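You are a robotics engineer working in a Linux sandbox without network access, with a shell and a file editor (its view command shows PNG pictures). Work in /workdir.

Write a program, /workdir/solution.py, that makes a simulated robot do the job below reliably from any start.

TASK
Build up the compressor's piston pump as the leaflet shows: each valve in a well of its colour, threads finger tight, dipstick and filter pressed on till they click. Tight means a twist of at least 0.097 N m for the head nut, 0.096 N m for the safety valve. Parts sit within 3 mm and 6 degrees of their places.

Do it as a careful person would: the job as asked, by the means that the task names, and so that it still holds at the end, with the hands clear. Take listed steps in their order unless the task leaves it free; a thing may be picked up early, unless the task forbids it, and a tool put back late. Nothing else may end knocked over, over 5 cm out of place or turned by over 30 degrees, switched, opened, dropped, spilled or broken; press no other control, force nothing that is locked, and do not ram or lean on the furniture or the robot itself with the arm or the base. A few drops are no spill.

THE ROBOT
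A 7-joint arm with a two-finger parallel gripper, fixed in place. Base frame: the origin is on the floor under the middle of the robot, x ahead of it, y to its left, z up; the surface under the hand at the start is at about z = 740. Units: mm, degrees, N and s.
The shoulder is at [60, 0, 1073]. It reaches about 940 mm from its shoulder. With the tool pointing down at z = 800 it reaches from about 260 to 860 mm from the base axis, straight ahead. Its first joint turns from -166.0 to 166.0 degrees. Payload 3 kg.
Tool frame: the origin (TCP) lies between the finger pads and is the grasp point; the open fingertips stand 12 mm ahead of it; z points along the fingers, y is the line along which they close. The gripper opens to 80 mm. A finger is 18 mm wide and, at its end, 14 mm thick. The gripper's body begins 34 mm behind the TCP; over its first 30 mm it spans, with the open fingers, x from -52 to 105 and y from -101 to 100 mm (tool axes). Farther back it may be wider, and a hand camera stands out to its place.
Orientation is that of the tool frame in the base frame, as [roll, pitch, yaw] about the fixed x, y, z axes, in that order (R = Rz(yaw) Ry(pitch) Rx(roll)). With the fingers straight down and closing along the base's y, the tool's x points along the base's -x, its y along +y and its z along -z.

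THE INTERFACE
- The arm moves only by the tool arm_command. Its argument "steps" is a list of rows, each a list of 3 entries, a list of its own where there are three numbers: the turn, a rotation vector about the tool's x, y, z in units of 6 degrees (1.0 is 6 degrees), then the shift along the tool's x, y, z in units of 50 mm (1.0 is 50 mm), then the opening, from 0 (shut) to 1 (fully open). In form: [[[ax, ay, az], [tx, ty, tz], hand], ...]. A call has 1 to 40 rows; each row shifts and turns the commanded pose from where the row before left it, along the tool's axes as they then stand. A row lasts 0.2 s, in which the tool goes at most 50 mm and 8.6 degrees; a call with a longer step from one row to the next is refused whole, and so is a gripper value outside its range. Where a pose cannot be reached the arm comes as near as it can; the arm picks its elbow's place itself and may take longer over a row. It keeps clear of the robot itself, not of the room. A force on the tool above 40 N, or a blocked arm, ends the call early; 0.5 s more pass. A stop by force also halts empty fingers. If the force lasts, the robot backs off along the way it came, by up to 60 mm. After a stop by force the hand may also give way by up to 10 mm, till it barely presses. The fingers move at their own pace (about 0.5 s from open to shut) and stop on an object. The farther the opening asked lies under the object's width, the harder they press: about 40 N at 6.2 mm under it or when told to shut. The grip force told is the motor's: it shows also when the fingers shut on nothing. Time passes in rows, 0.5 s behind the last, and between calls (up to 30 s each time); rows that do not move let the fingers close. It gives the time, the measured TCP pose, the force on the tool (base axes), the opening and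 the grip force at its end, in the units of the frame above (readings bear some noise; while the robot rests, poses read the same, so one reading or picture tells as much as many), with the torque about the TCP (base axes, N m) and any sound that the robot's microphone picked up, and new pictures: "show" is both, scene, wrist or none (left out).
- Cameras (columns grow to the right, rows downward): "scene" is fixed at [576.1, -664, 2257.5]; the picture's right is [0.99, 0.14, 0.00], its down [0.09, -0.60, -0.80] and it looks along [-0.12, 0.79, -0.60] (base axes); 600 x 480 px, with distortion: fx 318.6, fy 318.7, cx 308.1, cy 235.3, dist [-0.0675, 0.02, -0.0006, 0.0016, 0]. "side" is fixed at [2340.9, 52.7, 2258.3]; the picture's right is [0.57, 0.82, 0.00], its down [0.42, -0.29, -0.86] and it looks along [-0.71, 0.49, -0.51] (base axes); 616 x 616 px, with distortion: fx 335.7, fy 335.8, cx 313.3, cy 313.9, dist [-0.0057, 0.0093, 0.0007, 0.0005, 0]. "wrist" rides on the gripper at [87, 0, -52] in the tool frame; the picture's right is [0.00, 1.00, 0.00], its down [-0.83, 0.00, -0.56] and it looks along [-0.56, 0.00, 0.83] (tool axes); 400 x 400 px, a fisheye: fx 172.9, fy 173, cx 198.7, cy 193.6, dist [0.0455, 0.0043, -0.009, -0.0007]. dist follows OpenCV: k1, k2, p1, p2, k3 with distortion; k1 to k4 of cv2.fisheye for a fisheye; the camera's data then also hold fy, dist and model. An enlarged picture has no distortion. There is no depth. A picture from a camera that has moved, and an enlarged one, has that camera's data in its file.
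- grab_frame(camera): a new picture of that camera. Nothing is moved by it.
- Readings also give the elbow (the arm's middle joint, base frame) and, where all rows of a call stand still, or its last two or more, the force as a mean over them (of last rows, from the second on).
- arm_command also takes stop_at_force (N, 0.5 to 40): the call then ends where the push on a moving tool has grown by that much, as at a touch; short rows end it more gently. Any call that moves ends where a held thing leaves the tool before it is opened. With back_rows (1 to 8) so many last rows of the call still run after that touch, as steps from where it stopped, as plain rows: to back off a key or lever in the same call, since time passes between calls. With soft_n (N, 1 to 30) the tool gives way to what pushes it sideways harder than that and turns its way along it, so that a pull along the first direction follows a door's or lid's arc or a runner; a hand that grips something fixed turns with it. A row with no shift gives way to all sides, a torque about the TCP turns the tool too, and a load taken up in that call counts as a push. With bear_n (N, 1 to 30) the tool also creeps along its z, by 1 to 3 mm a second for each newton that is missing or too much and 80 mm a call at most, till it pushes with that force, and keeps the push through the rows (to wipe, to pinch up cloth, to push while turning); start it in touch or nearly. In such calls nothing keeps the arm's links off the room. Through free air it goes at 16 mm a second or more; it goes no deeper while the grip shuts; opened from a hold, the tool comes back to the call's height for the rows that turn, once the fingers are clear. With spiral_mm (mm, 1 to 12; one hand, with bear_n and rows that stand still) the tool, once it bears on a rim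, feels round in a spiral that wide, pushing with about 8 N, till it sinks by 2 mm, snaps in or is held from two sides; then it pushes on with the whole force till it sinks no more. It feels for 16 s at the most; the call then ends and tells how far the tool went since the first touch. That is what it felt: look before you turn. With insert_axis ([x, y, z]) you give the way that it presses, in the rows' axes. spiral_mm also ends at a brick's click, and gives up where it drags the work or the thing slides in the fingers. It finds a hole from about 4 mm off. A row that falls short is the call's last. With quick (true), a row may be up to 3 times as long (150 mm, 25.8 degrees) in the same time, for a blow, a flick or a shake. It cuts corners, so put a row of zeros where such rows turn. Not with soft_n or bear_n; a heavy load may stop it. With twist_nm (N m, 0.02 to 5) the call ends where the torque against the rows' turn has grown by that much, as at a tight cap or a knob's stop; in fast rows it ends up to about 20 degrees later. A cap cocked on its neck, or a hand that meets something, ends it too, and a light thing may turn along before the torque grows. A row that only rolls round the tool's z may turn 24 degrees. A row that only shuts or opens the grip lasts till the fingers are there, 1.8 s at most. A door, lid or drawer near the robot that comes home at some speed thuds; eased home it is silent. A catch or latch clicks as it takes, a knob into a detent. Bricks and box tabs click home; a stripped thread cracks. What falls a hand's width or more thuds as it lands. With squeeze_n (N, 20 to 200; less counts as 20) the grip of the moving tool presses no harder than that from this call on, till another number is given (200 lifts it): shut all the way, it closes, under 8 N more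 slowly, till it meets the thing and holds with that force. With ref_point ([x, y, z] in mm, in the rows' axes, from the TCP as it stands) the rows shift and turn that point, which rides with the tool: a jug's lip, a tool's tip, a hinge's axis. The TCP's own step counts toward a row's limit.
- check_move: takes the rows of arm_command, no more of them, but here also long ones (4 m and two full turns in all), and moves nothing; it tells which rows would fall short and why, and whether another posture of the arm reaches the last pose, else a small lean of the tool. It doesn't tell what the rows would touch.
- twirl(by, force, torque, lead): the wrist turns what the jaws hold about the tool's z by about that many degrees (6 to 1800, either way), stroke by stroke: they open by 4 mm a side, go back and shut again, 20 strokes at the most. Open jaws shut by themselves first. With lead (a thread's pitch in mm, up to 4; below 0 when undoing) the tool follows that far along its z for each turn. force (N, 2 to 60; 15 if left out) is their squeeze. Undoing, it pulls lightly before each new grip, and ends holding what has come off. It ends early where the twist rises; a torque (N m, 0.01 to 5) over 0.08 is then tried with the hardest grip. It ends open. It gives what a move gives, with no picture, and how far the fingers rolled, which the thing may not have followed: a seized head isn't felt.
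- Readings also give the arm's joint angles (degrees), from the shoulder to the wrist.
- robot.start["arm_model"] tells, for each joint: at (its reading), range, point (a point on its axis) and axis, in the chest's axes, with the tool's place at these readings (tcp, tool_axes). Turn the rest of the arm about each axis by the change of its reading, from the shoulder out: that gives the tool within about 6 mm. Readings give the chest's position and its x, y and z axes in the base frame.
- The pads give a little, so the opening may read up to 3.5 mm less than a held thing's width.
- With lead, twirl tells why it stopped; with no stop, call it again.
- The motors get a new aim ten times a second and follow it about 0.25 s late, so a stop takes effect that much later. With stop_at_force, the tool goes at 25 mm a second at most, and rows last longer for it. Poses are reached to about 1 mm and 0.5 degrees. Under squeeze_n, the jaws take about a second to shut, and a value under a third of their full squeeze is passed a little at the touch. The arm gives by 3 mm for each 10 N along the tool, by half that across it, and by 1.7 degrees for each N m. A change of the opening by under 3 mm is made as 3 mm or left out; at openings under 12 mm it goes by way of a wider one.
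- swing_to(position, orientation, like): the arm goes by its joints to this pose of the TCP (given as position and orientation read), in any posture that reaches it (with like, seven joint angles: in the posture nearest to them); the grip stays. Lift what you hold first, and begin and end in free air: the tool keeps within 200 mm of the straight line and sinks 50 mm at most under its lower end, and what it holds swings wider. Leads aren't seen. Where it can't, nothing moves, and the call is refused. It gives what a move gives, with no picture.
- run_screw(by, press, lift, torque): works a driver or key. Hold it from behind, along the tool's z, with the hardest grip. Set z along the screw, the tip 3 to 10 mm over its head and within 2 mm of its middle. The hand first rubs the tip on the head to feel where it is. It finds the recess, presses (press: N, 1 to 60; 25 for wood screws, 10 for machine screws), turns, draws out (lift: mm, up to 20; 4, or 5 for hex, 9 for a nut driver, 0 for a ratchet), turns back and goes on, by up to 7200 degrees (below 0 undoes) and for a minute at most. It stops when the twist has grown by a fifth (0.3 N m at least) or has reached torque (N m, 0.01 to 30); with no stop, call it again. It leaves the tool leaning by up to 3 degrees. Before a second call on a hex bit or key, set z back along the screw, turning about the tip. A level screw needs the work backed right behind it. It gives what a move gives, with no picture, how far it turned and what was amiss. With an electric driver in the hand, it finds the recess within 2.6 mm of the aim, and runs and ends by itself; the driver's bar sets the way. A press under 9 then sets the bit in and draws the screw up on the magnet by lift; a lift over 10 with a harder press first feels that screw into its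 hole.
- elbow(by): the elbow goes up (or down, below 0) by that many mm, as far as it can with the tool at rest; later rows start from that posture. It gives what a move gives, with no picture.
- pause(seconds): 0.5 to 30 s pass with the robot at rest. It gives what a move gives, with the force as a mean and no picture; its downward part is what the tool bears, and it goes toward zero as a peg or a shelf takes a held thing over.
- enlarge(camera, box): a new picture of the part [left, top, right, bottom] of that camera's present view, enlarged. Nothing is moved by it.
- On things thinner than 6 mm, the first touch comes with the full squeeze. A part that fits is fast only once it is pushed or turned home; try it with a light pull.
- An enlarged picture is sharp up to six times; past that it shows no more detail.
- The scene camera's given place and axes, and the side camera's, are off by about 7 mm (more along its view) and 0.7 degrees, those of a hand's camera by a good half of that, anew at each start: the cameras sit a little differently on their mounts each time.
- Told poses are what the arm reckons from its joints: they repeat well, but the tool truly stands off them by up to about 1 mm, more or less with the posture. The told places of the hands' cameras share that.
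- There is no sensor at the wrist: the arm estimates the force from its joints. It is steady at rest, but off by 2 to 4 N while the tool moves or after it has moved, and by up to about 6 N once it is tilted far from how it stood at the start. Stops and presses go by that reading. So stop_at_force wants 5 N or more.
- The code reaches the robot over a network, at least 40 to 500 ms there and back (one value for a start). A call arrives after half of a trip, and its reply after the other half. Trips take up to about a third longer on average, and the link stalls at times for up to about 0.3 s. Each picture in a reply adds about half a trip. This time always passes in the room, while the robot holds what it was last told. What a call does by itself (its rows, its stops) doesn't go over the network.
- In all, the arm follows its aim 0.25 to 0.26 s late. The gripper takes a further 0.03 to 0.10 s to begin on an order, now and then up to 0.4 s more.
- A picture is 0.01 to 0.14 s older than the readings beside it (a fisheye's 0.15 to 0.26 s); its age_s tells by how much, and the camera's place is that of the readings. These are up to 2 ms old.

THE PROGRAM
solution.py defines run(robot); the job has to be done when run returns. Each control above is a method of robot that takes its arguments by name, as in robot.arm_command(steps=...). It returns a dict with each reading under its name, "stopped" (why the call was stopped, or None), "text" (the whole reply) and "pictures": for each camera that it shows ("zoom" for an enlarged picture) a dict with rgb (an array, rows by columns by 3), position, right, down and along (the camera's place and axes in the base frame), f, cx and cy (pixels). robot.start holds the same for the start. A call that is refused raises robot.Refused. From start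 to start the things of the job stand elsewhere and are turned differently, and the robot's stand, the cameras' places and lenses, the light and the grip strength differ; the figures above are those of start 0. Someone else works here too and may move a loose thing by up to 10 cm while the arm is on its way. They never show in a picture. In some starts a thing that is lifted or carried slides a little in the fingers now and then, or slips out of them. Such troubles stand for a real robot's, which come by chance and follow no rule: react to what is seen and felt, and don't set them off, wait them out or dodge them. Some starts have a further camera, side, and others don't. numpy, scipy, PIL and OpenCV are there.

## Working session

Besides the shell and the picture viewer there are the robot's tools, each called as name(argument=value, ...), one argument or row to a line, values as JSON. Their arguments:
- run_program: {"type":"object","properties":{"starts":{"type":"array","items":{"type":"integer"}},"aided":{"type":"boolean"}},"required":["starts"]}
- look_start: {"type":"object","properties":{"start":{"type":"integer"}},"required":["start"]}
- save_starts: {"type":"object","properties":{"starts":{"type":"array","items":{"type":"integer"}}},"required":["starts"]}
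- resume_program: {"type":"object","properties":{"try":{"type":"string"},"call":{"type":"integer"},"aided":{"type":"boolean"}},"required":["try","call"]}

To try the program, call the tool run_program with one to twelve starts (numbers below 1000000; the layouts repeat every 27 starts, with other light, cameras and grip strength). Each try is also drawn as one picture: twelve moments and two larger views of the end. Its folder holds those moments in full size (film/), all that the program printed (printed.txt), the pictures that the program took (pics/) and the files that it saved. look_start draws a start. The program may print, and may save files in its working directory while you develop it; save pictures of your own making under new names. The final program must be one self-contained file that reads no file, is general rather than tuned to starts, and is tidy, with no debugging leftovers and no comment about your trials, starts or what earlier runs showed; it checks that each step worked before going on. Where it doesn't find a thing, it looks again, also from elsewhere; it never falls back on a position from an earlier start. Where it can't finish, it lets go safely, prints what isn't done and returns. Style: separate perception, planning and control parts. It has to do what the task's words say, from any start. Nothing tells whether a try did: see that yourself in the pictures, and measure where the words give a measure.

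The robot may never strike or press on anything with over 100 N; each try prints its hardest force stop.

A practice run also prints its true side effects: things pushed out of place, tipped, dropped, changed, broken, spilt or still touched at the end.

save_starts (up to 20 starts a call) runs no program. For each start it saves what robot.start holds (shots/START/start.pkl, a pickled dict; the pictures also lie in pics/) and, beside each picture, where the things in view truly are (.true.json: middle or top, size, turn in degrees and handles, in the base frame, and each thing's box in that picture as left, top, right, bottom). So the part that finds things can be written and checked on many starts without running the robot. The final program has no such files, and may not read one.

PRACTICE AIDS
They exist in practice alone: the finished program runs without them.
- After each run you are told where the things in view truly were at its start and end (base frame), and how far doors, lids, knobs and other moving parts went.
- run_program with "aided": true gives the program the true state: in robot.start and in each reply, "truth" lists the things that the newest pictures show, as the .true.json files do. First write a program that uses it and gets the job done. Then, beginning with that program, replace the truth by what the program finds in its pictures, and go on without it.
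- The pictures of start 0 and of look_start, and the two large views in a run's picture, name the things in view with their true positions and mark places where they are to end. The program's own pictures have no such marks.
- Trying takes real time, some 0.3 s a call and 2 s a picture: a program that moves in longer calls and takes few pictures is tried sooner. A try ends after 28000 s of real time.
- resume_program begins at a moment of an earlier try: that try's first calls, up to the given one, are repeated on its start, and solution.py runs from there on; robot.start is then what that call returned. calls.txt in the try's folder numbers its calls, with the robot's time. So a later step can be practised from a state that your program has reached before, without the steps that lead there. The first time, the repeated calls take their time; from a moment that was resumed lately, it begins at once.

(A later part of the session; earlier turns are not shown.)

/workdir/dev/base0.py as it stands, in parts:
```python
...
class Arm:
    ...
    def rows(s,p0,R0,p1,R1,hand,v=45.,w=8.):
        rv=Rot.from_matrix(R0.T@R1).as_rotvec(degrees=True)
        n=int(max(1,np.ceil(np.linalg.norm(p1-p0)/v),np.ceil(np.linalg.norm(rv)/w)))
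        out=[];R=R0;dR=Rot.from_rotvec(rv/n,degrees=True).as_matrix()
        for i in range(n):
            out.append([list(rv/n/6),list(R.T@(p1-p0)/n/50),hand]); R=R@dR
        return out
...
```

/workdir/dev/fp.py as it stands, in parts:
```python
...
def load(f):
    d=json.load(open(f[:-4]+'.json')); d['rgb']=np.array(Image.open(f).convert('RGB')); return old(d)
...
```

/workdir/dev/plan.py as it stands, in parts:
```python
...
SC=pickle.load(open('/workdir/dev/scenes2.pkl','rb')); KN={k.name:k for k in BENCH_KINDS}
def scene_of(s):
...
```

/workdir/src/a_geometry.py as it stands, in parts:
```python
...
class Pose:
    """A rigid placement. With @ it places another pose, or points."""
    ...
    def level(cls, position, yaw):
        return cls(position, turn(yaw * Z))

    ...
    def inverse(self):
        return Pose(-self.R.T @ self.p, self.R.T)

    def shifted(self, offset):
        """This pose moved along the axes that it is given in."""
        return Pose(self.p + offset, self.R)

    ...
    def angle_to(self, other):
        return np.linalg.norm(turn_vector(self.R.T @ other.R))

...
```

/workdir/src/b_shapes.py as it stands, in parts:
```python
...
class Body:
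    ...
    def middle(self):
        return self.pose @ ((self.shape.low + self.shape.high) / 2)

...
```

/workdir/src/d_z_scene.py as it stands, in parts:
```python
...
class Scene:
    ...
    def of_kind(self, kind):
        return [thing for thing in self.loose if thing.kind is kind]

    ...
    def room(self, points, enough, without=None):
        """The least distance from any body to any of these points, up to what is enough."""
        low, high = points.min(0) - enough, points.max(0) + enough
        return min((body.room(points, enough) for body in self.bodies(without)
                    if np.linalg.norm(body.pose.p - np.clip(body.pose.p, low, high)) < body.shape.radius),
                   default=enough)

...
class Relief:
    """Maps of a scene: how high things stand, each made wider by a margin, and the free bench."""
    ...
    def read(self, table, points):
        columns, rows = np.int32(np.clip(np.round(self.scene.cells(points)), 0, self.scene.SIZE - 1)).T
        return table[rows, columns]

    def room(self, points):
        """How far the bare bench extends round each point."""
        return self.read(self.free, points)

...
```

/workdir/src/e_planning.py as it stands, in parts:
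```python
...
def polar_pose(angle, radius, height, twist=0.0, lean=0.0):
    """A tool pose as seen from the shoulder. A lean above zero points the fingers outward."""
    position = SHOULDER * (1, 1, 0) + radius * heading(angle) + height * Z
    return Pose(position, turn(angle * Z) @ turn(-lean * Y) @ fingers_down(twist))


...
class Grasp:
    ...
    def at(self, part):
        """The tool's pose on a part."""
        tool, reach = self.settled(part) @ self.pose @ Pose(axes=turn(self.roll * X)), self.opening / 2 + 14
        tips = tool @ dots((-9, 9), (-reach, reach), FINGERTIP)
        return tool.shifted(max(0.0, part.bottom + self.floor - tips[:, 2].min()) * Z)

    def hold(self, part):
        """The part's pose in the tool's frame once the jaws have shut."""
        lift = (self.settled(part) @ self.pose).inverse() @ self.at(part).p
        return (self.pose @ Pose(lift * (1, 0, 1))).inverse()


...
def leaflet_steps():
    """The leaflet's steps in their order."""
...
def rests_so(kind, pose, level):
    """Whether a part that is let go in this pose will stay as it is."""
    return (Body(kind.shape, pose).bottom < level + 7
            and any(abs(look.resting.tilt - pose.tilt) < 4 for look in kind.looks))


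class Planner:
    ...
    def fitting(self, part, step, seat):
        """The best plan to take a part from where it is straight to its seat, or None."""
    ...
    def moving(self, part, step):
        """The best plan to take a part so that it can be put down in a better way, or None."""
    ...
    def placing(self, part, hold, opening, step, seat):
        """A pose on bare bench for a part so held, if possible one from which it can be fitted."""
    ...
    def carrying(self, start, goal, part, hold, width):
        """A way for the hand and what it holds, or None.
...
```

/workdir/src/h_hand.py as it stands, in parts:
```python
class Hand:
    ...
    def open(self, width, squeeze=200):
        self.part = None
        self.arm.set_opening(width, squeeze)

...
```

View /workdir/view/a.png

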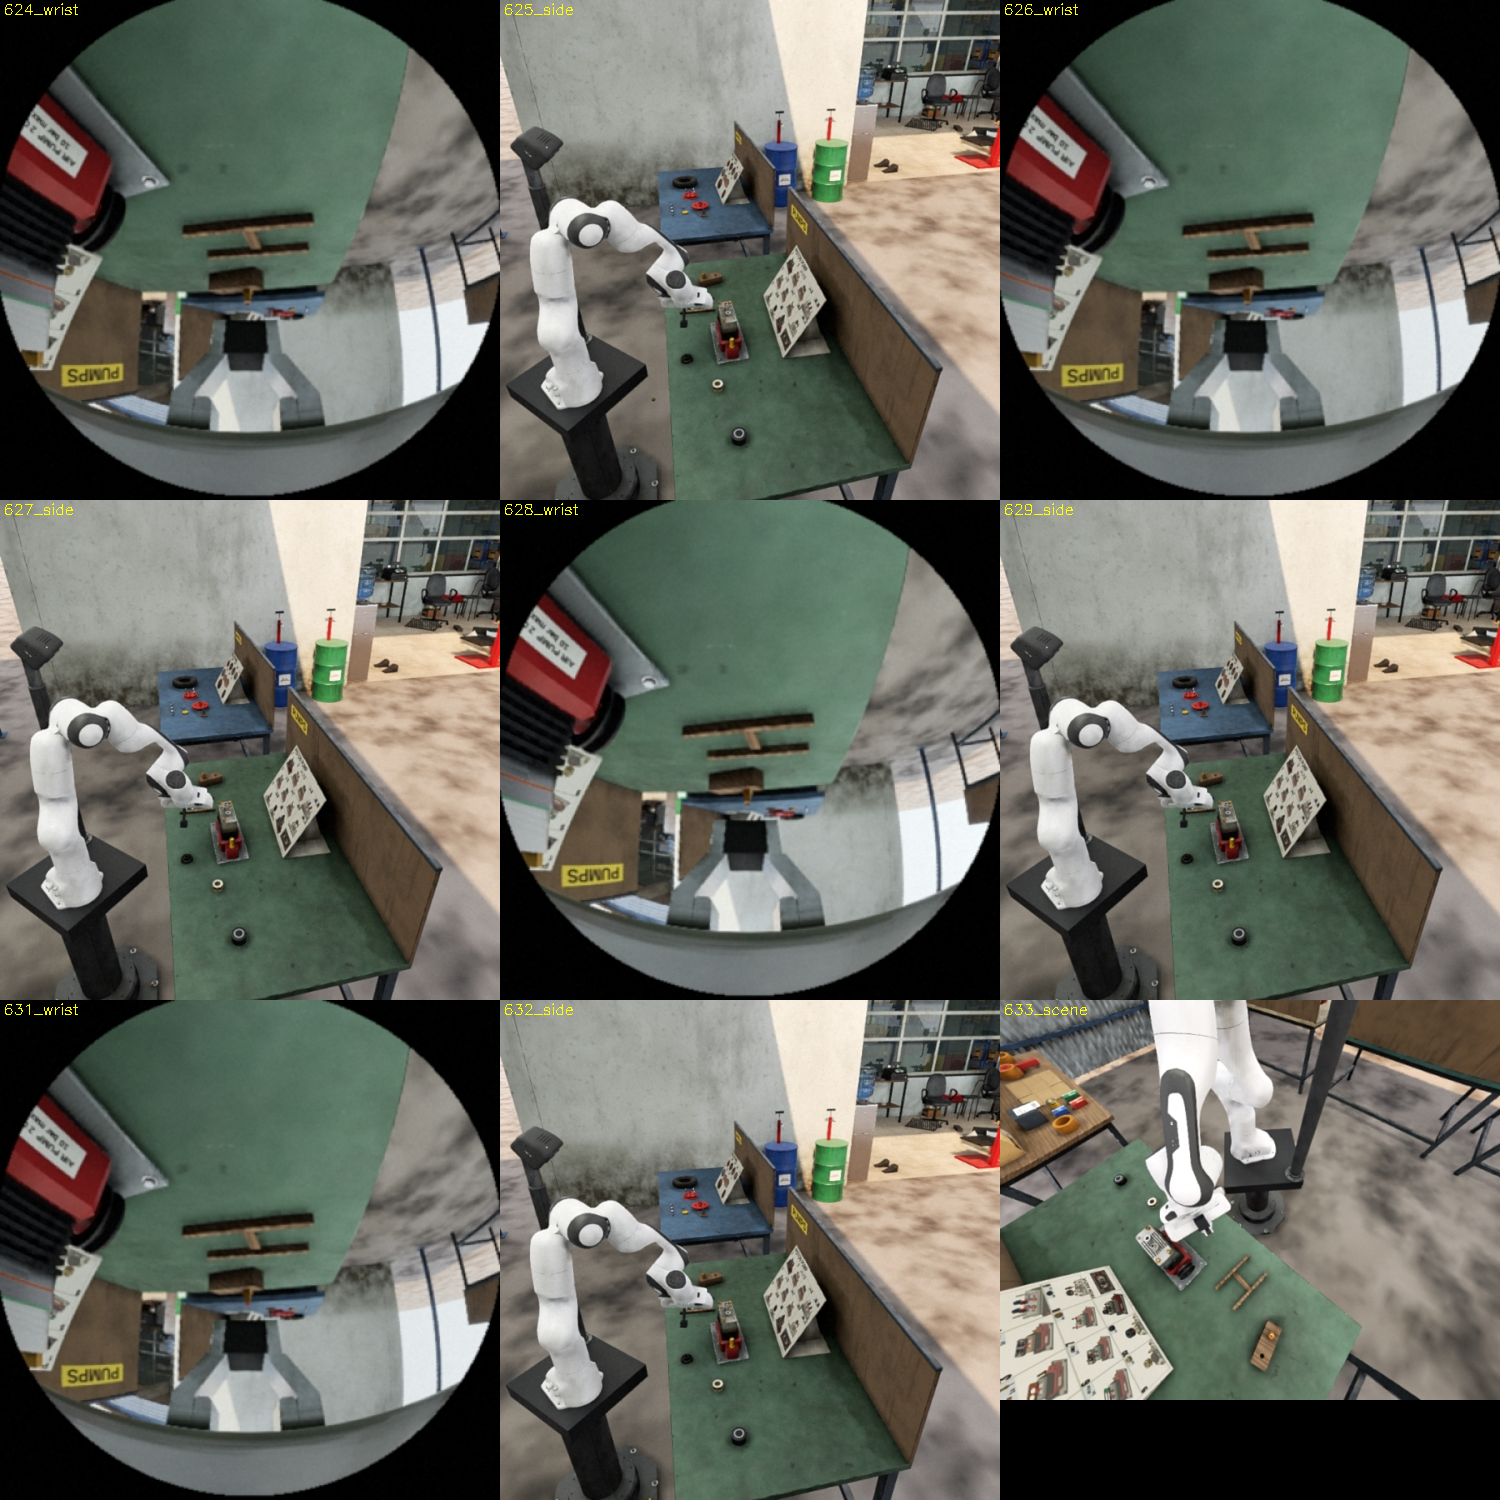

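```bash
cd /workdir && grep -l "" runs/*_start65/printed.txt; sed -n 296,358p src/e_planning.py
```

```text
runs/050_start65/printed.txt
    rests = np.array([look.resting.tilt for look in kind.looks])
    goal = rests.max() if kind.lies else 0
    results = goal if kind.lies else rests[np.abs(tilts[:, None] + 15 - rests).argmin(1)]
    results = np.where(tilts > kind.brink, 180, results)
    costs = np.abs(results - goal) / 3 + np.abs(tilts - results) / 6 + drops / 2 + np.abs(leans) / 20
    best = np.argmin(costs)
    return costs[best], leans[best], drops[best]


def rests_so(kind, pose, level):
    """Whether a part that is let go in this pose will stay as it is."""
    return (Body(kind.shape, pose).bottom < level + 7
            and any(abs(look.resting.tilt - pose.tilt) < 4 for look in kind.looks))


class Planner:
    """Chooses poses of the hand that are in reach and clear of everything in the scene."""

    AMPLE = 12.0  # more room round the hand than this is no better
    BEST = 6 * AMPLE ** 0.5
    HEADROOM = 18.0  # what is carried keeps this far over other things

    def __init__(self, kinematics, scene):
        self.kinematics, self.scene = kinematics, scene
        self.letdowns = []  # the poses that the hand has gone for in vain in the present step

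    def rate(self, tool, opening, part=None, least=1.2):
        """How good a pose of the hand is, or None where it will not do."""
        skin = hand_skin(opening)
        points = tool @ skin
        if np.min(points[:, 2] - np.where(skin[:, 2] > -7, -1, 2.5)) < self.scene.level:
            return None
        room = self.scene.room(points, self.AMPLE, part)
        angles = self.kinematics.posture(tool) if room >= least else None
        if angles is None or self.kinematics.ascent(tool, angles) is None:
            return None
        points = self.kinematics.wrist_skin(angles)
        wrist_room = min(self.scene.room(points, 2 * self.AMPLE, part),
                         points[:, 2].min() - self.scene.level)
        if wrist_room < 3:
            return None
        return 6 * np.sqrt(np.clip(room, 0.01, wrist_room / 2)) - (abs(twist_of(tool) - EASY_TWIST) / 90) ** 3

    def rate_for_work(self, tool, opening, part, least=1.2, patience=9):
        """Rates a pose in which the camera has to see the fingers, and by how the hand has fared there."""
        rating = self.rate(tool, opening, part, least)
        doubt = sum(3 + 6 * (tool.angle_to(other) < 20) for other in self.letdowns
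                    if np.linalg.norm(other.p - tool.p) < 15)
        if rating is None or doubt > patience:
            return None
        return None if self.scene.covers(tool @ (0.13 * LENS[None]), tool @ LENS, part)[0] else rating - doubt

    def ways(self, part, choices):
        """The grasps that come from above, each with its cost and the part in the turns that suit it."""
        pose, period = part.pose, part.kind.period
        if period == ROUND:
            is_lying = abs(pose.R[2, 2]) < 0.94
            side = np.cross(Z, pose.R[:, 2]) if is_lying else self.scene.pump.pose.R[:, 1]
            pose, period = pose @ Pose.level((0, 0, 0), bearing(side @ pose.R) - 90), 180 * is_lying
        guises = [Body(part.shape, guise) for guise in alike(pose, period)]
        verticals, found = np.array([guise.pose.R[2] for guise in guises]), []
        for grasp in choices:
            ups = verticals @ turn(grasp.skew * Z) @ grasp.pose.R @ turn(grasp.roll * X)
```

```bash
cd /workdir && python - <<'E'
import cv2,numpy as np
T=[]
for n in ('625_side','627_side','629_side'):
    im=cv2.imread(f'runs/061_start236/pics/{n}.png'); T.append(cv2.resize(im[400:580,130:310],None,fx=3,fy=3,interpolation=cv2.INTER_CUBIC))
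cv2.imwrite('view/a.png',np.hstack(T))
E
```

```text
(no output)
```

View /workdir/view/a.png

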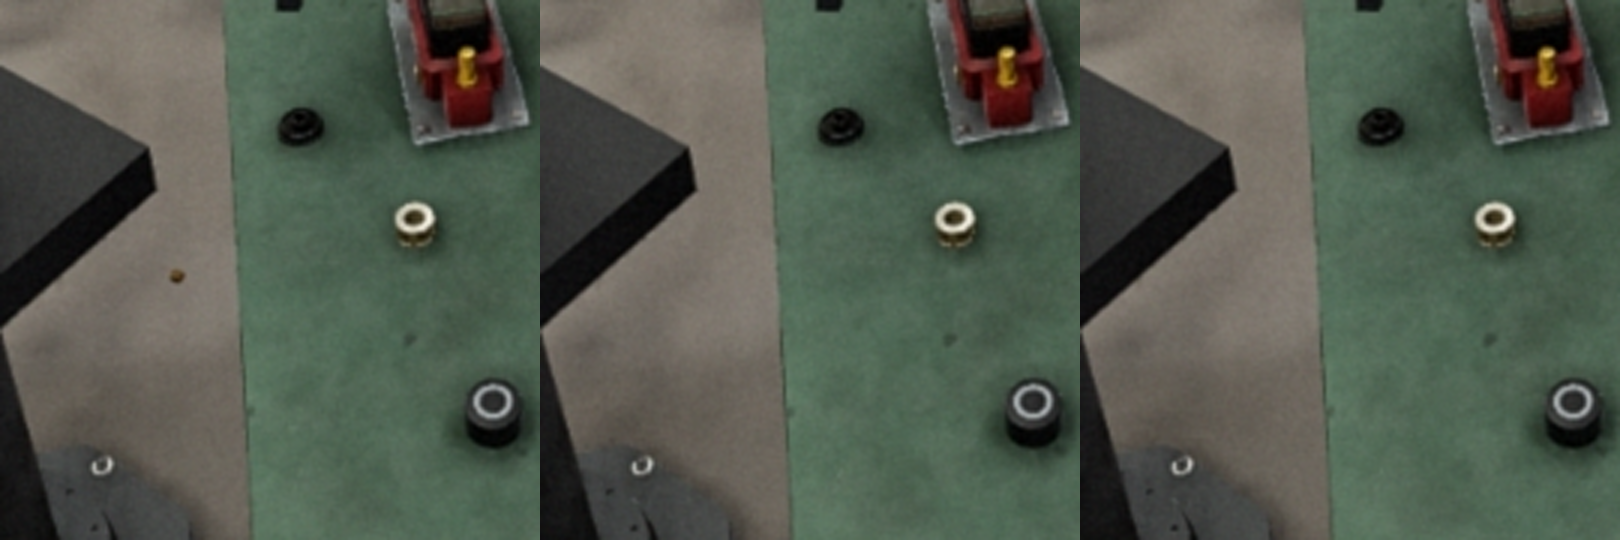

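View /workdir/runs/059_start234/film.png

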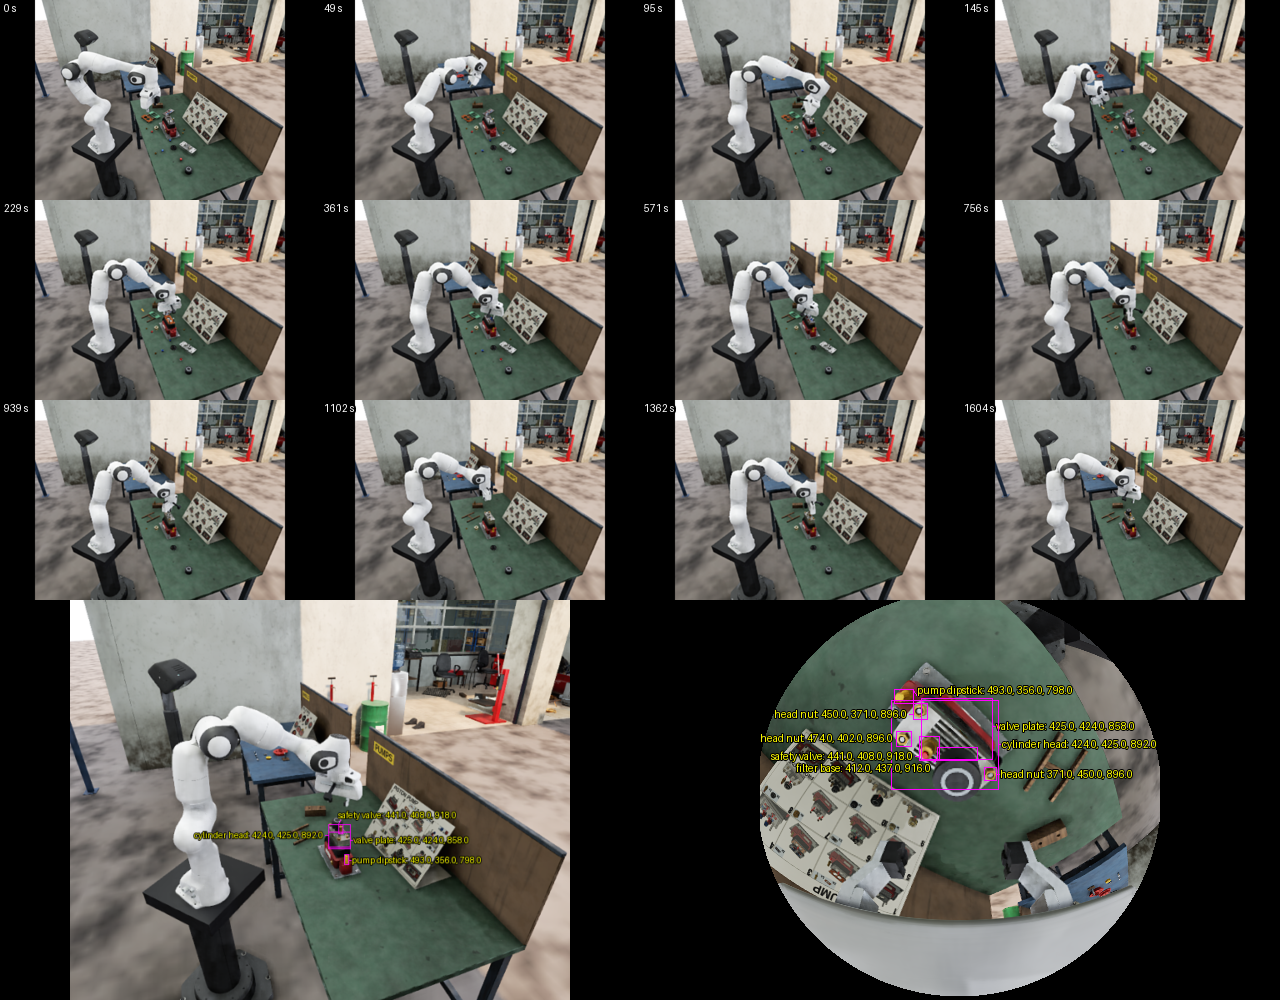

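View /workdir/runs/059_start229/film.png

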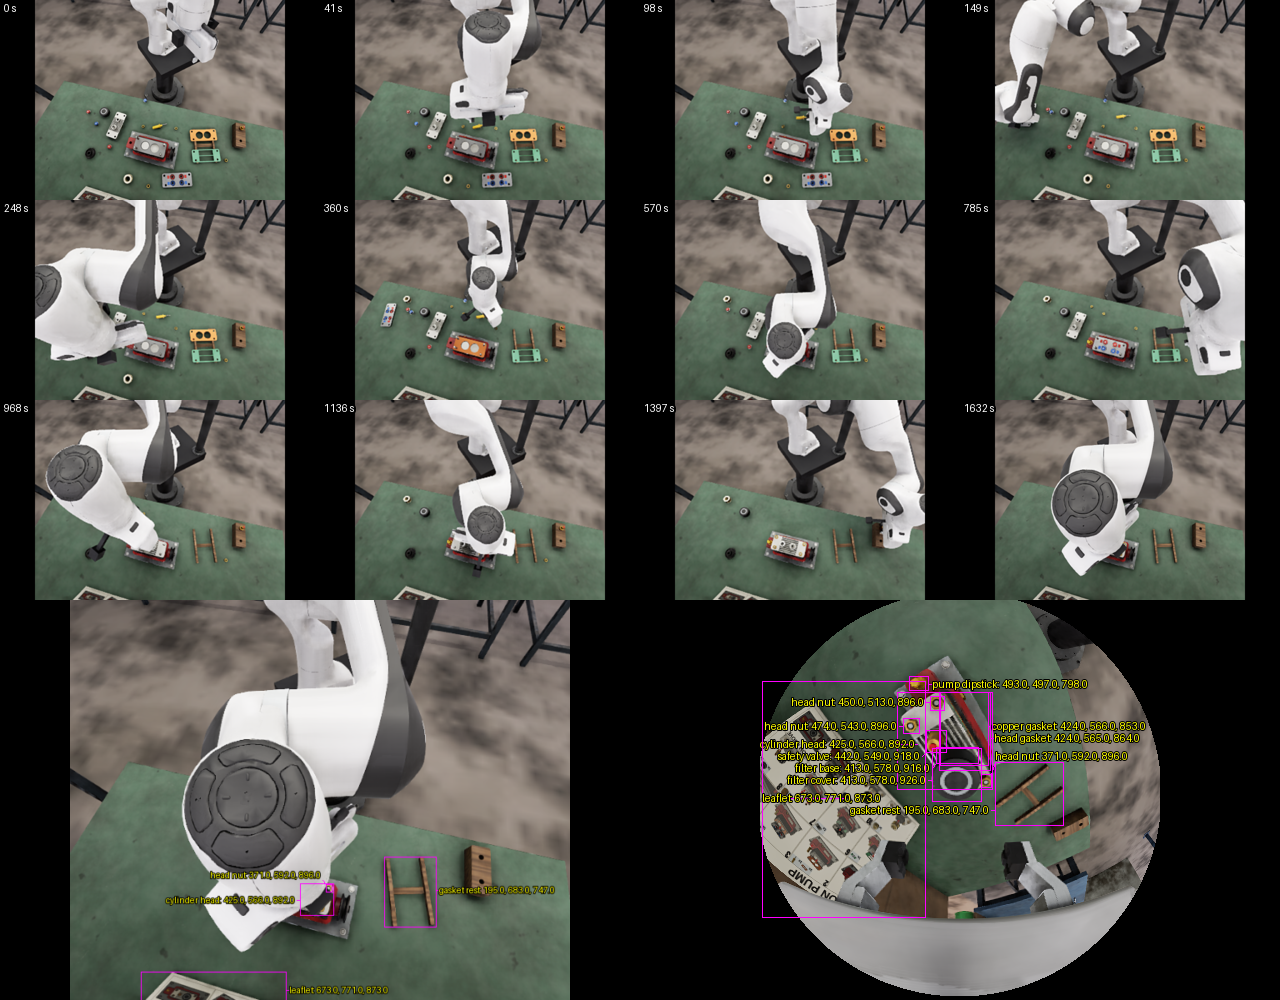

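```bash
cd /workdir && cat > dev/chk.py <<'E'
"per run: the last close picture of the valve plate (before the head gasket) and the last picture"
import sys,glob,cv2,json,numpy as np
W=300; rows=[]
for d in sys.argv[1:]:
    F=sorted(glob.glob(f'/workdir/runs/{d}/pics/*_zoom.png'),key=lambda f:int(f.split('/')[-1].split('_')[0])); best=[]
    for f in F:
        im=cv2.imread(f); h=cv2.cvtColor(im,cv2.COLOR_BGR2HSV)
        def blobs(m): 
            n,_,st,_=cv2.connectedComponentsWithStats(cv2.morphologyEx(np.uint8(m),cv2.MORPH_OPEN,np.ones((3,3)))); return st[1:,4]
        blue=(h[...,0]>100)&(h[...,0]<128)&(h[...,1]>110); 
        best.append(blue.mean())
    best=np.array(best); idx=[i for i in np.flatnonzero(best>0.012) if json.load(open(F[i][:-3]+'json'))['position'][2]>930]
    pick=[F[idx[-2]],F[idx[-1]],F[-1]]; T=[]
    for f in pick:
        im=cv2.imread(f); s=W/max(im.shape[:2]); im=cv2.resize(im,None,fx=s,fy=s,interpolation=cv2.INTER_AREA)
        t=np.zeros((W,W,3),np.uint8); t[:im.shape[0],:im.shape[1]]=im[:W,:W]; cv2.putText(t,d[-3:]+' '+f.split('/')[-1][:3],(3,14),0,.5,(0,255,255),1); T.append(t)
    rows.append(np.hstack(T))
while len(rows)%2: rows.append(rows[0]*0)
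cv2.imwrite('/workdir/view/a.png',np.vstack([np.hstack(rows[i:i+2]) for i in range(0,len(rows),2)]))
E
python dev/chk.py $(for s in $(seq 225 235); do echo 059_start$s; done); grep -n -i -B12 -A6 "lost at" runs/050_start65/printed.txt | cut -c1-200 | tail -n 70
```

```text
(no output)
```

View /workdir/view/a.png

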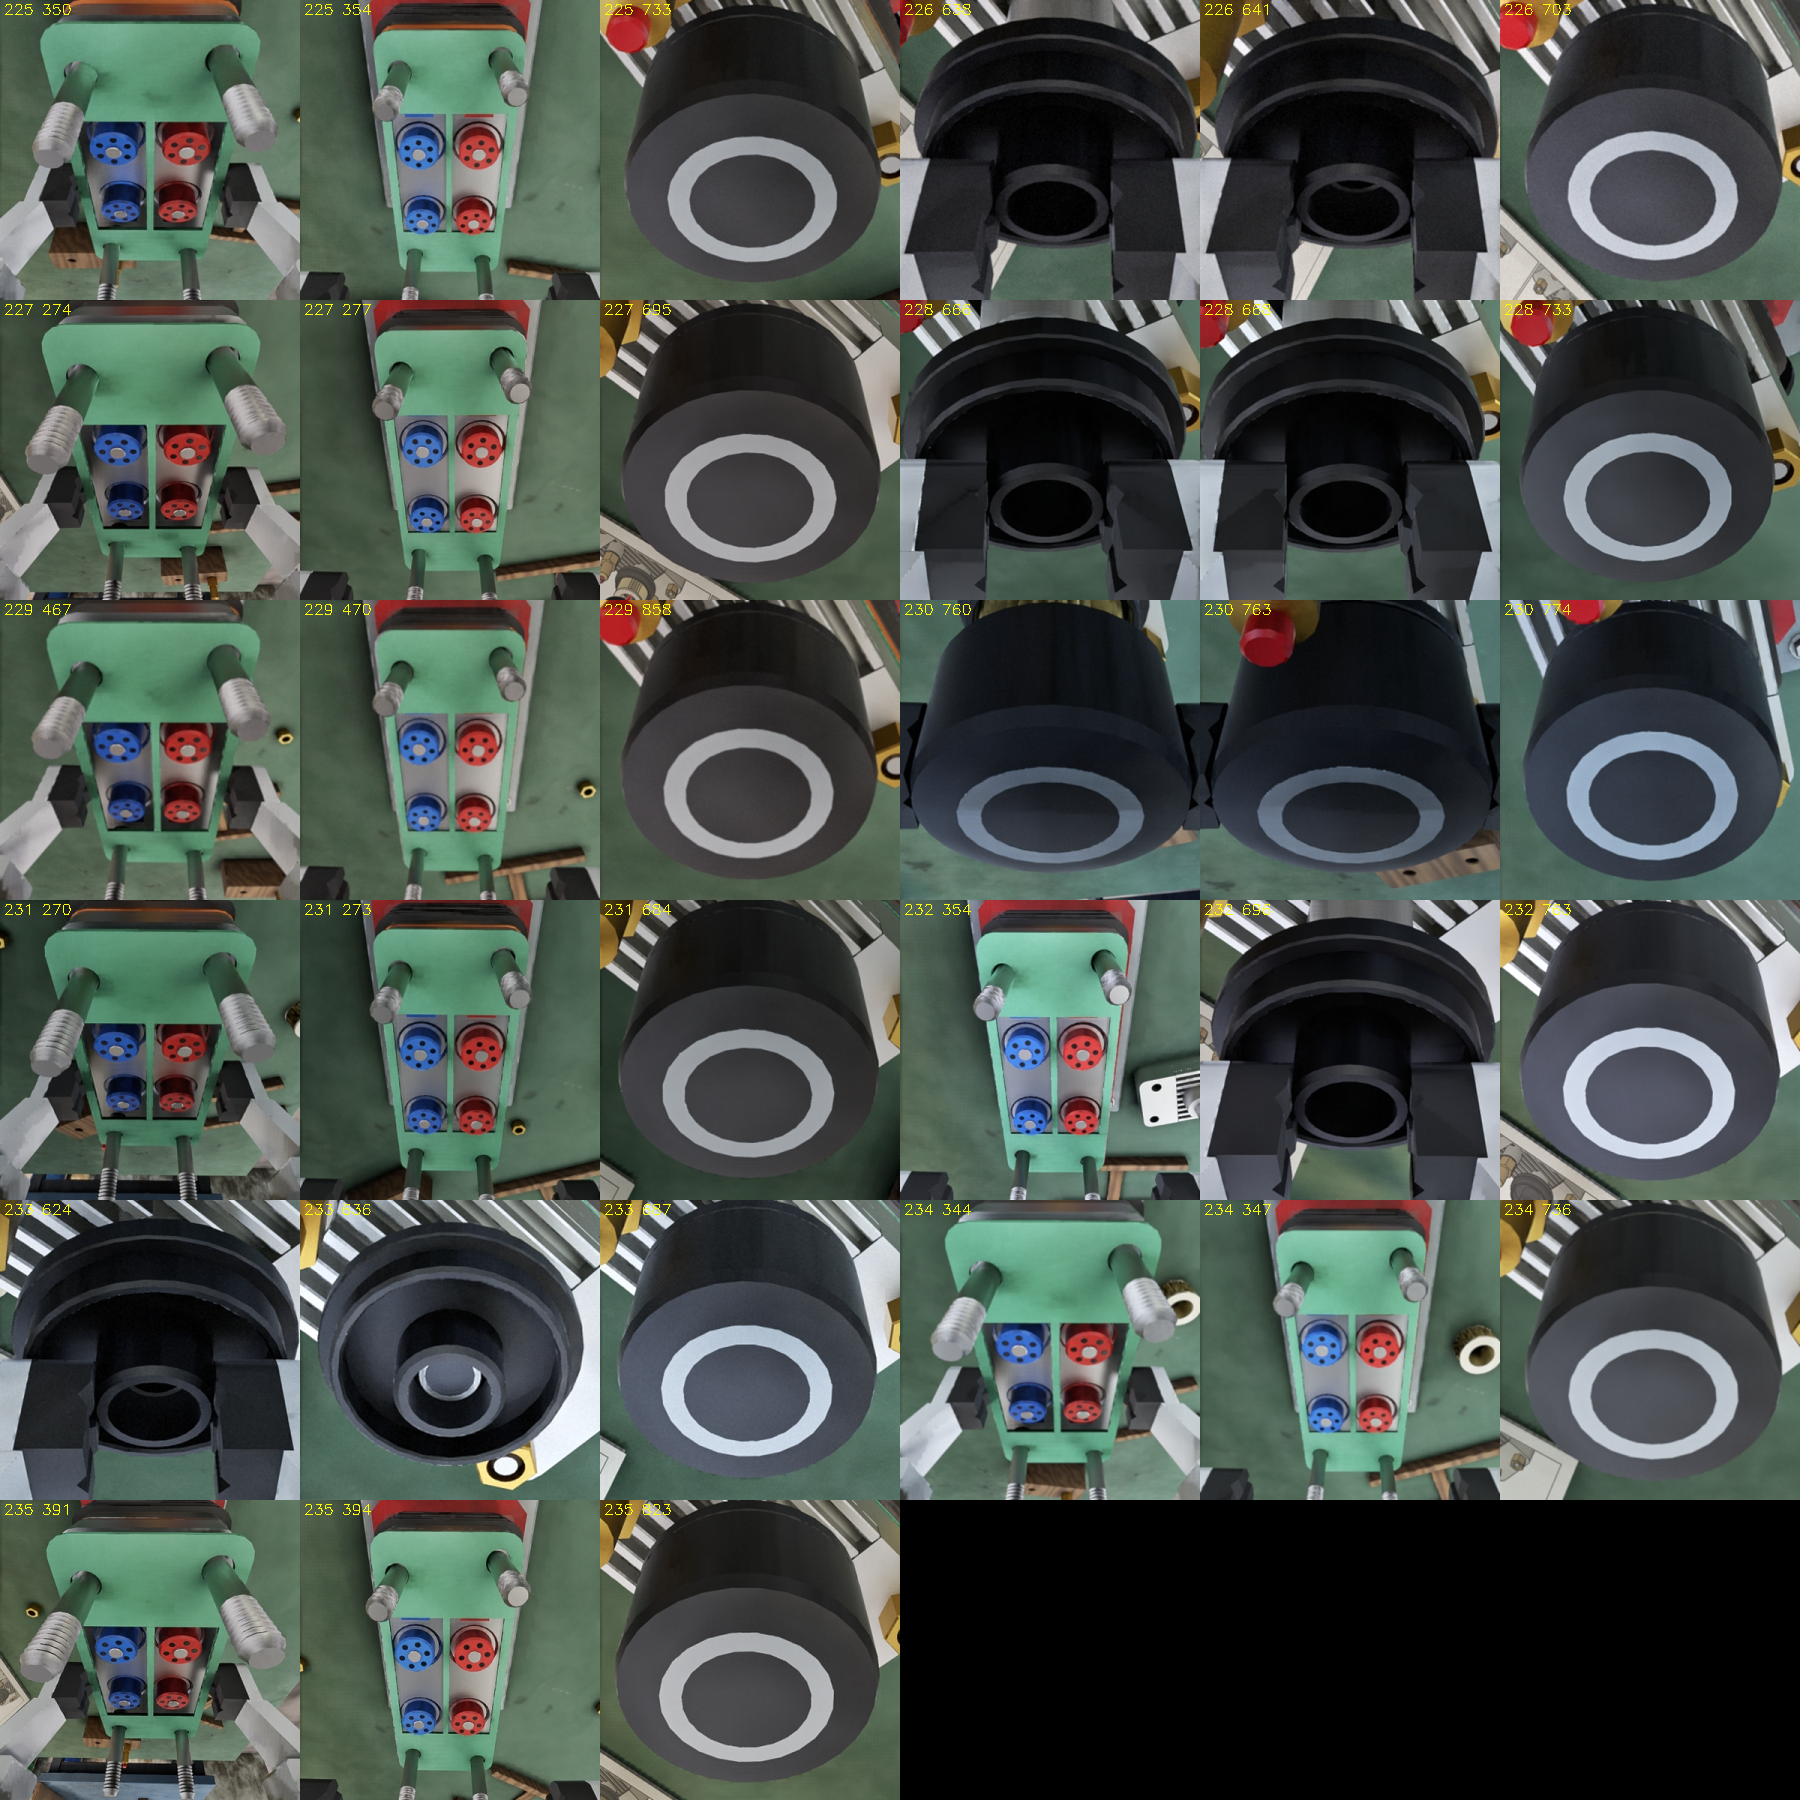

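```bash
cd /workdir && sed -i 's/&(h\[...,1\]>110); /\&(h[...,1]>150)\&(h[...,2]>120); /' dev/chk.py && python dev/chk.py 059_start226 059_start228 059_start230 059_start233; tail -n 60 runs/050_start65/printed.txt | cut -c1-180; cat dev/plan.py; cat dev/sc.py; cat dev/cw.py
```

```text
The cylinder head: it slipped out of the fingers.
The head nut: it slipped out of the fingers.
The head nut: it slipped out of the fingers.
The head nut: it slipped out of the fingers.
The head nut: it is not where it was.
The head nut: it slipped out of the fingers.
The head nut: the hand cannot get at it.
The head nut: the hand cannot get at it.
The head nut: the hand cannot get at it.
The head nut: the hand cannot get at it.
The head nut: the hand cannot get at it.
The head nut: the hand cannot get at it.
The head nut: the hand cannot get at it.
The head nut: the hand cannot get at it.
The head nut: the hand cannot get at it.
Stopped: no head nut was found.
Not done: head nut, safety valve, filter base, filter element, filter cover
cpu 757 s, 1174 calls
from lib import *
import time
SC=pickle.load(open('/workdir/dev/scenes2.pkl','rb')); KN={k.name:k for k in BENCH_KINDS}
def scene_of(s):
    d=SC[s]; sc=Scene(); sc.pump=Body(PUMP,Pose(*d['pump'])); sc.fixtures.append(sc.pump); sc.level=sc.pump.pose.p[2]-DECK_HEIGHT
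    for n,p,R in d['things']:
        if n in KN: sc.add(Thing(KN[n].shape,Pose(p,R),KN[n]))
        elif n=='block2': sc.fixtures.append(Body(BLOCK,Pose(p,R)))
        else:
            v=[q for m,q,_ in d['things'] if m=='safety valve'][0]; po=min(alike(Pose(p,R),180),key=lambda a:apart(a@(0,-30,0),v)); sc.fixtures.append(Body(BLOCK,po@Pose(-30*Y)))
    sc.bench=np.unpackbits(d['bench']).reshape(1000,1000)
    return sc,Planner(Kinematics(d['start']),sc)
def lean_(g): return round(float(Pose(axes=g.pose.R@fingers_down(0).T).tilt))
def move(pl,part,plan,step,seat):
    part.pose=plan.source; hold=plan.grasp.hold(part); t=pl.placing(part,hold,plan.grasp.opening,step,seat)
    if t is None: return 'NOPLACE'
    w=pl.carrying(plan.grasp.at(part).shifted(12*Z),t@hold.inverse(),part,hold,plan.grasp.width)
    part.pose=t; part.pose=t.shifted((pl.scene.level-part.bottom)*Z); return f't{t.tilt:.0f}'+('' if w else 'NOWAY')
def dry(s):
    sc,pl=scene_of(s); J=Job.__new__(Job); J.scene=sc; J.planner=pl; out=[]; t0=time.time(); tc=0
    for part,step in pl.awkward(leaflet_steps()):
        plan=pl.moving(part,step); out.append(f"[{step.kind.name.split()[-1]} r{radius_of(part.pose.p):.0f} "+(f"{lean_(plan.grasp)} c{plan.grasp.cost:.0f} {move(pl,part,plan,step,J.seat_of(step))}]" if plan else "no]"))
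    for step in leaflet_steps():
        seat=J.seat_of(step); txt=''; part=None
        for _ in range(5):
            if not sc.of_kind(step.kind): txt+='missing'; break
            part,plan=J.choose(sc.of_kind(step.kind),step,seat)
            if plan is None:
                way=pl.nudging(part)
                if way is None: txt+=f'FAIL(r{radius_of(part.pose.p):.0f} {(sc.pump.pose.inverse()@part.pose.p)[:2].round()})'; break
                txt+=f'DRAG(r{radius_of(part.pose.p):.0f})'; part.pose=part.pose.shifted(.7*way.shift); continue
            if plan.target:
                txt+=str(lean_(plan.grasp) or ''); part.pose=plan.source; hold=plan.grasp.hold(part); t1=time.time()
                if not pl.carrying(plan.grasp.at(part).shifted(12*Z),plan.target.shifted((step.entry+10)*Z)@hold.inverse(),part,hold,plan.grasp.width): txt+='NOWAY'
                tc+=time.time()-t1; break
            txt+=f'mv{lean_(plan.grasp)}(r{radius_of(part.pose.p):.0f})'+move(pl,part,plan,step,seat)
        if part: part.pose=seat; sc.loose.remove(part); sc.fitted.append(part)
        if txt: out.append(step.kind.name.split()[-1]+':'+txt)
    return f"{s} {time.time()-t0:.0f}s ({tc:.0f}) "+' '.join(out)
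if __name__=='__main__':
    from multiprocessing import Pool
    for r in Pool(2).imap(dry,[int(a) for a in sys.argv[1:]] or sorted(SC)): print(r,flush=True)
"scene of a run at a call, with what is fitted"
from lib import *
import time
KN={k.name:k for k in BENCH_KINDS}
def at(r,n):
    log=pickle.load(open(rundir(r)+'/log.pkl','rb')); sc=Scene()
    d=[v for e in log[:n+1] for k,v in e.get('tags',[]) if k=='scene'][-1]
    sc.pump=Body(PUMP,Pose(*d['pump'])); sc.fixtures.append(sc.pump); sc.level=sc.pump.pose.p[2]-DECK_HEIGHT
    for m,p,R in d['things']:
        if m in KN: sc.add(Thing(KN[m].shape,Pose(p,R),KN[m]))
        elif m=='block2': sc.fixtures.append(Body(BLOCK,Pose(p,R)))
    sc.bench=np.unpackbits(d['bench']).reshape(1000,1000); steps=leaflet_steps()
    while sc.lacks(steps[0].kind):
        s=steps.pop(0); sc.fitted.append(Thing(s.kind.shape,sc.pump.pose@Pose(s.seat),s.kind))
    return sc,Planner(Kinematics(log[0]['reply']),sc),steps
def gs(g): return f'lean {Pose(axes=g.pose.R@fingers_down(0).T).tilt:.0f} {g.pose.p} w {g.width} roll {g.roll} skew {g.skew} rake {g.rake} floor {g.floor}'
def why(pl,tool,opening,part,least=1.2):
    skin=hand_skin(opening); pts=tool@skin; sc=pl.scene
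    if np.min(pts[:,2]-np.where(skin[:,2]>-7,-1,2.5))<sc.level: return 'floor'
    nm=lambda b:[n for n,v in globals().items() if v is b.shape][:1]
    for b in sc.bodies(part):
        d=b.distance(pts)
        if d.min()<least: return f'{nm(b)}@{skin[d.argmin()].round()}'
    a=pl.kinematics.posture(tool)
    if a is None: return 'reach'
    if pl.kinematics.ascent(tool) is None: return 'ascent'
    w=pl.kinematics.wrist_skin(a)
    for b in sc.bodies(part):
        if b.distance(w).min()<3: return f'wrist {nm(b)}'
    if sc.covers(tool.p[None],tool@CAMERA[0].pose.p,part)[0]: return 'sight'
    return 'ok'
def explain(pl,part,choices,top=12):
    import collections; C=collections.Counter(); W=pl.ways(part,choices)
    for cost,g,guises in W:
        for gu in guises:
            tool=g.at(gu); r=part.room(tool@hand_skin(g.opening),2)
            C['self' if r<0.5 else why(pl,tool,g.opening,part).split('@')[0]]+=1
    print(len(W),'ways',C.most_common(top))
def bad(f):
    import plan
    s,k,pose=pickle.load(open(f,'rb')); sc,pl=plan.scene_of(s); steps=leaflet_steps()
    for st in steps[:k]:
        P=sc.of_kind(st.kind); P[0].pose=sc.pump.pose@Pose(st.seat); sc.fitted.append(P[0]); sc.loose.remove(P[0])
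    part=sc.of_kind(steps[k].kind)[0]; part.pose=Pose(*pose); return sc,pl,part,steps[k]
"my postures along the carries that were run"
from lib import *
def way_of(r,n):
    log=rawlog(r); k=n-1
    while 'position' not in log[k].get('reply',{}): k-=1
    R=log[k]['reply']; tool=Pose(R['position'],Rotation.from_euler('xyz',R['orientation'],degrees=True).as_matrix()); out=[tool]
    for a,t,_ in log[n]['args']['steps']: tool=tool@Pose(np.array(t)*50,turn(np.array(a)*6)); out.append(tool)
    return out,R['joint angles'],Kinematics(log[0]['reply'])
if __name__=='__main__':
  for a in sys.argv[1:]:
    r,n=a.split(':'); W,q,K=way_of(r,int(n)); print(a,'from',q,'to',rawlog(r)[int(n)]['reply']['joint angles'])
    for t in W[::4]:
        p=K.posture(t); print('   ',t.p.round(),round(180-t.tilt),None if p is None else p.round())
```

View /workdir/view/a.png

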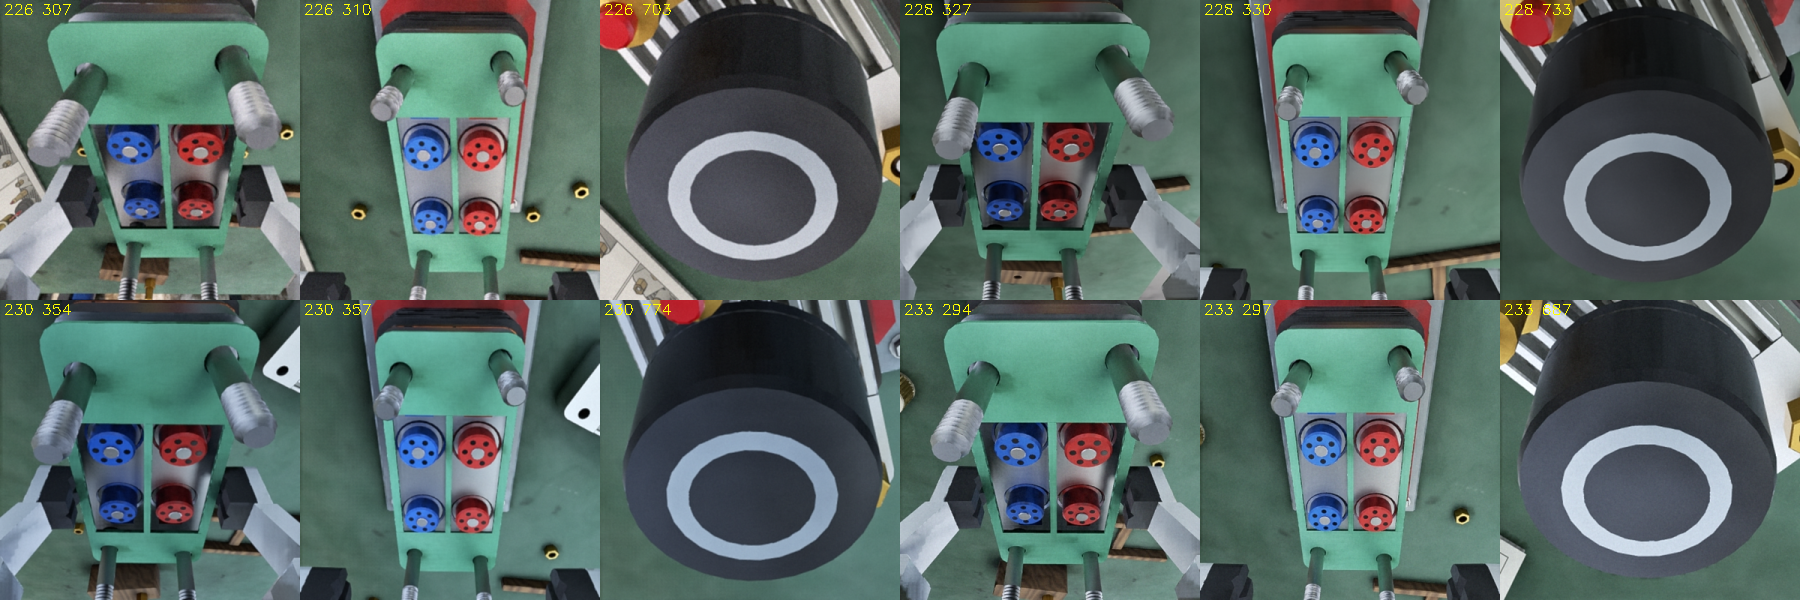

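```bash
cd /workdir && cp -r src src_old12 && nproc && cat > dev/hm.py <<'E'
"harm of set-down carries and of the carries to the seat, for fallen small parts"
from plan import *
def measure(sc,part,hold,way):
    rel=Relief(sc,part); P=np.array([(t@hold).p for t in way]); 
    Q=[P[0]]
    for a,b in zip(P,P[1:]): Q+=list(np.linspace(a,b,int(np.linalg.norm(b-a)/5)+2)[1:])
    Q=np.array(Q); h=Q[:,2]-sc.level; L=np.r_[0,np.linalg.norm(np.diff(Q,axis=0),axis=1)]
    inland=rel.read(rel.inland,Q)
    # a crude chance of leaving the bench: a bounce of up to 1.5 times the height
    off=np.clip(1-inland/np.maximum(1.5*h,1),0,1)
    T=sum(max(np.linalg.norm(b.p-a.p)/20,a.angle_to(b)/8.5,1) for a,b in zip(way,way[1:]))
    rows=np.array([max(1,np.ceil(max(np.linalg.norm(b.p-a.p)/20,a.angle_to(b)/8.5))) for a,b in zip(way,way[1:])])
    hh=P[1:,2]-sc.level; offr=np.clip(1-rel.read(rel.inland,P[1:])/np.maximum(1.5*hh,1),0,1)
    return h.max(),rows.sum(),(rows*(hh>70)).sum(),(rows*offr).sum()
def one(a):
    s,seed=a; rng=np.random.default_rng([s,seed]); sc,pl=scene_of(s); steps=leaflet_steps(); k=int(rng.choice([4,6,9,10,11,12]))
    for st in steps[:k]:
        P=sc.of_kind(st.kind)
        if not P: return None
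        P[0].pose=sc.pump.pose@Pose(st.seat); sc.fitted.append(P[0]); sc.loose.remove(P[0])
    step=steps[k]; seat=sc.pump.pose@Pose(step.seat)
    if not sc.of_kind(step.kind): return None
    part=sc.of_kind(step.kind)[0]; rel=Relief(sc,part)
    while True:
        p=sc.pump.pose@(rng.uniform(-230,230),rng.uniform(-170,150),0); p[2]=sc.level
        if rel.room(p[None])[0]>14: break
    look=step.kind.looks[1 if rng.random()<.75 else 2]; part.pose=Pose.level(p,rng.uniform(0,360))@look.resting
    out=[]
    for _ in range(4):
        plan=pl.fitting(part,step,seat)
        if plan:
            part.pose=plan.source; hold=plan.grasp.hold(part)
            w=pl.carrying(plan.grasp.at(part).shifted(12*Z),plan.target.shifted((step.entry+10)*Z)@hold.inverse(),part,hold,plan.grasp.width)
            out.append(('seat',w and measure(sc,part,hold,w),0)); break
        plan=pl.moving(part,step)
        if not plan: out.append(('none',None,0)); break
        part.pose=plan.source; hold=plan.grasp.hold(part); t0=time.time(); start=plan.grasp.at(part).shifted(12*Z)
        t=pl.placing(part,hold,plan.grasp.opening,step,seat,*([start] if 'start' in pl.placing.__code__.co_varnames else []))
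        if t is None: out.append(('noplace',None,0)); break
        w=pl.carrying(start,t@hold.inverse(),part,hold,plan.grasp.width)
        out.append(('down',w and measure(sc,part,hold,w),time.time()-t0))
        part.pose=t
        if rests_so(part.kind,t,sc.level): part.pose=t.shifted((sc.level-part.bottom)*Z)
        else:
            look=min(step.kind.looks,key=lambda l:abs(l.resting.tilt-t.tilt-15)); part.pose=Pose.level((*part.middle[:2],sc.level),rng.uniform(0,360))@look.resting
    return a,step.kind.name,out
if __name__=='__main__':
    from multiprocessing import Pool
    R=[r for r in Pool(2).imap(one,[(s,k) for s in sorted(SC)[:int(sys.argv[2])] for k in range(2)]) if r]
    pickle.dump(R,open(sys.argv[1],'wb'))
    for kind in ('down','seat'):
        M=np.array([m for _,_,o in R for n,m,_ in o if n==kind and m]); print(kind,len(M),'noway',sum(n==kind and not m for _,_,o in R for n,m,_ in o),'mean maxh, rows, rows>70, off',M.mean(0),'p90',np.percentile(M,90,axis=0))
    print('none',sum(n in('none','noplace') for _,_,o in R for n,_,_ in o),'of',len(R),'cpu',np.mean([t for _,_,o in R for n,_,t in o if n=='down']),np.max([t for _,_,o in R for n,_,t in o if n=='down']))
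E
cd dev && time OMP_NUM_THREADS=1 OPENBLAS_NUM_THREADS=1 timeout 560 python hm.py /tmp/hm0.pkl 30
```

```text
2
down 32 noway 11 mean maxh, rows, rows>70, off [50.86 21.59  2.06  0.07] p90 [104.24  36.7   10.8    0.  ]
seat 28 noway 0 mean maxh, rows, rows>70, off [177.34  32.75  18.21   1.64] p90 [186.6   42.3   22.9    5.46]
none 2 of 30 cpu 0.909307928972466 4.302348375320435
real	1m0.713s
user	1m54.245s
sys	0m0.937s
```

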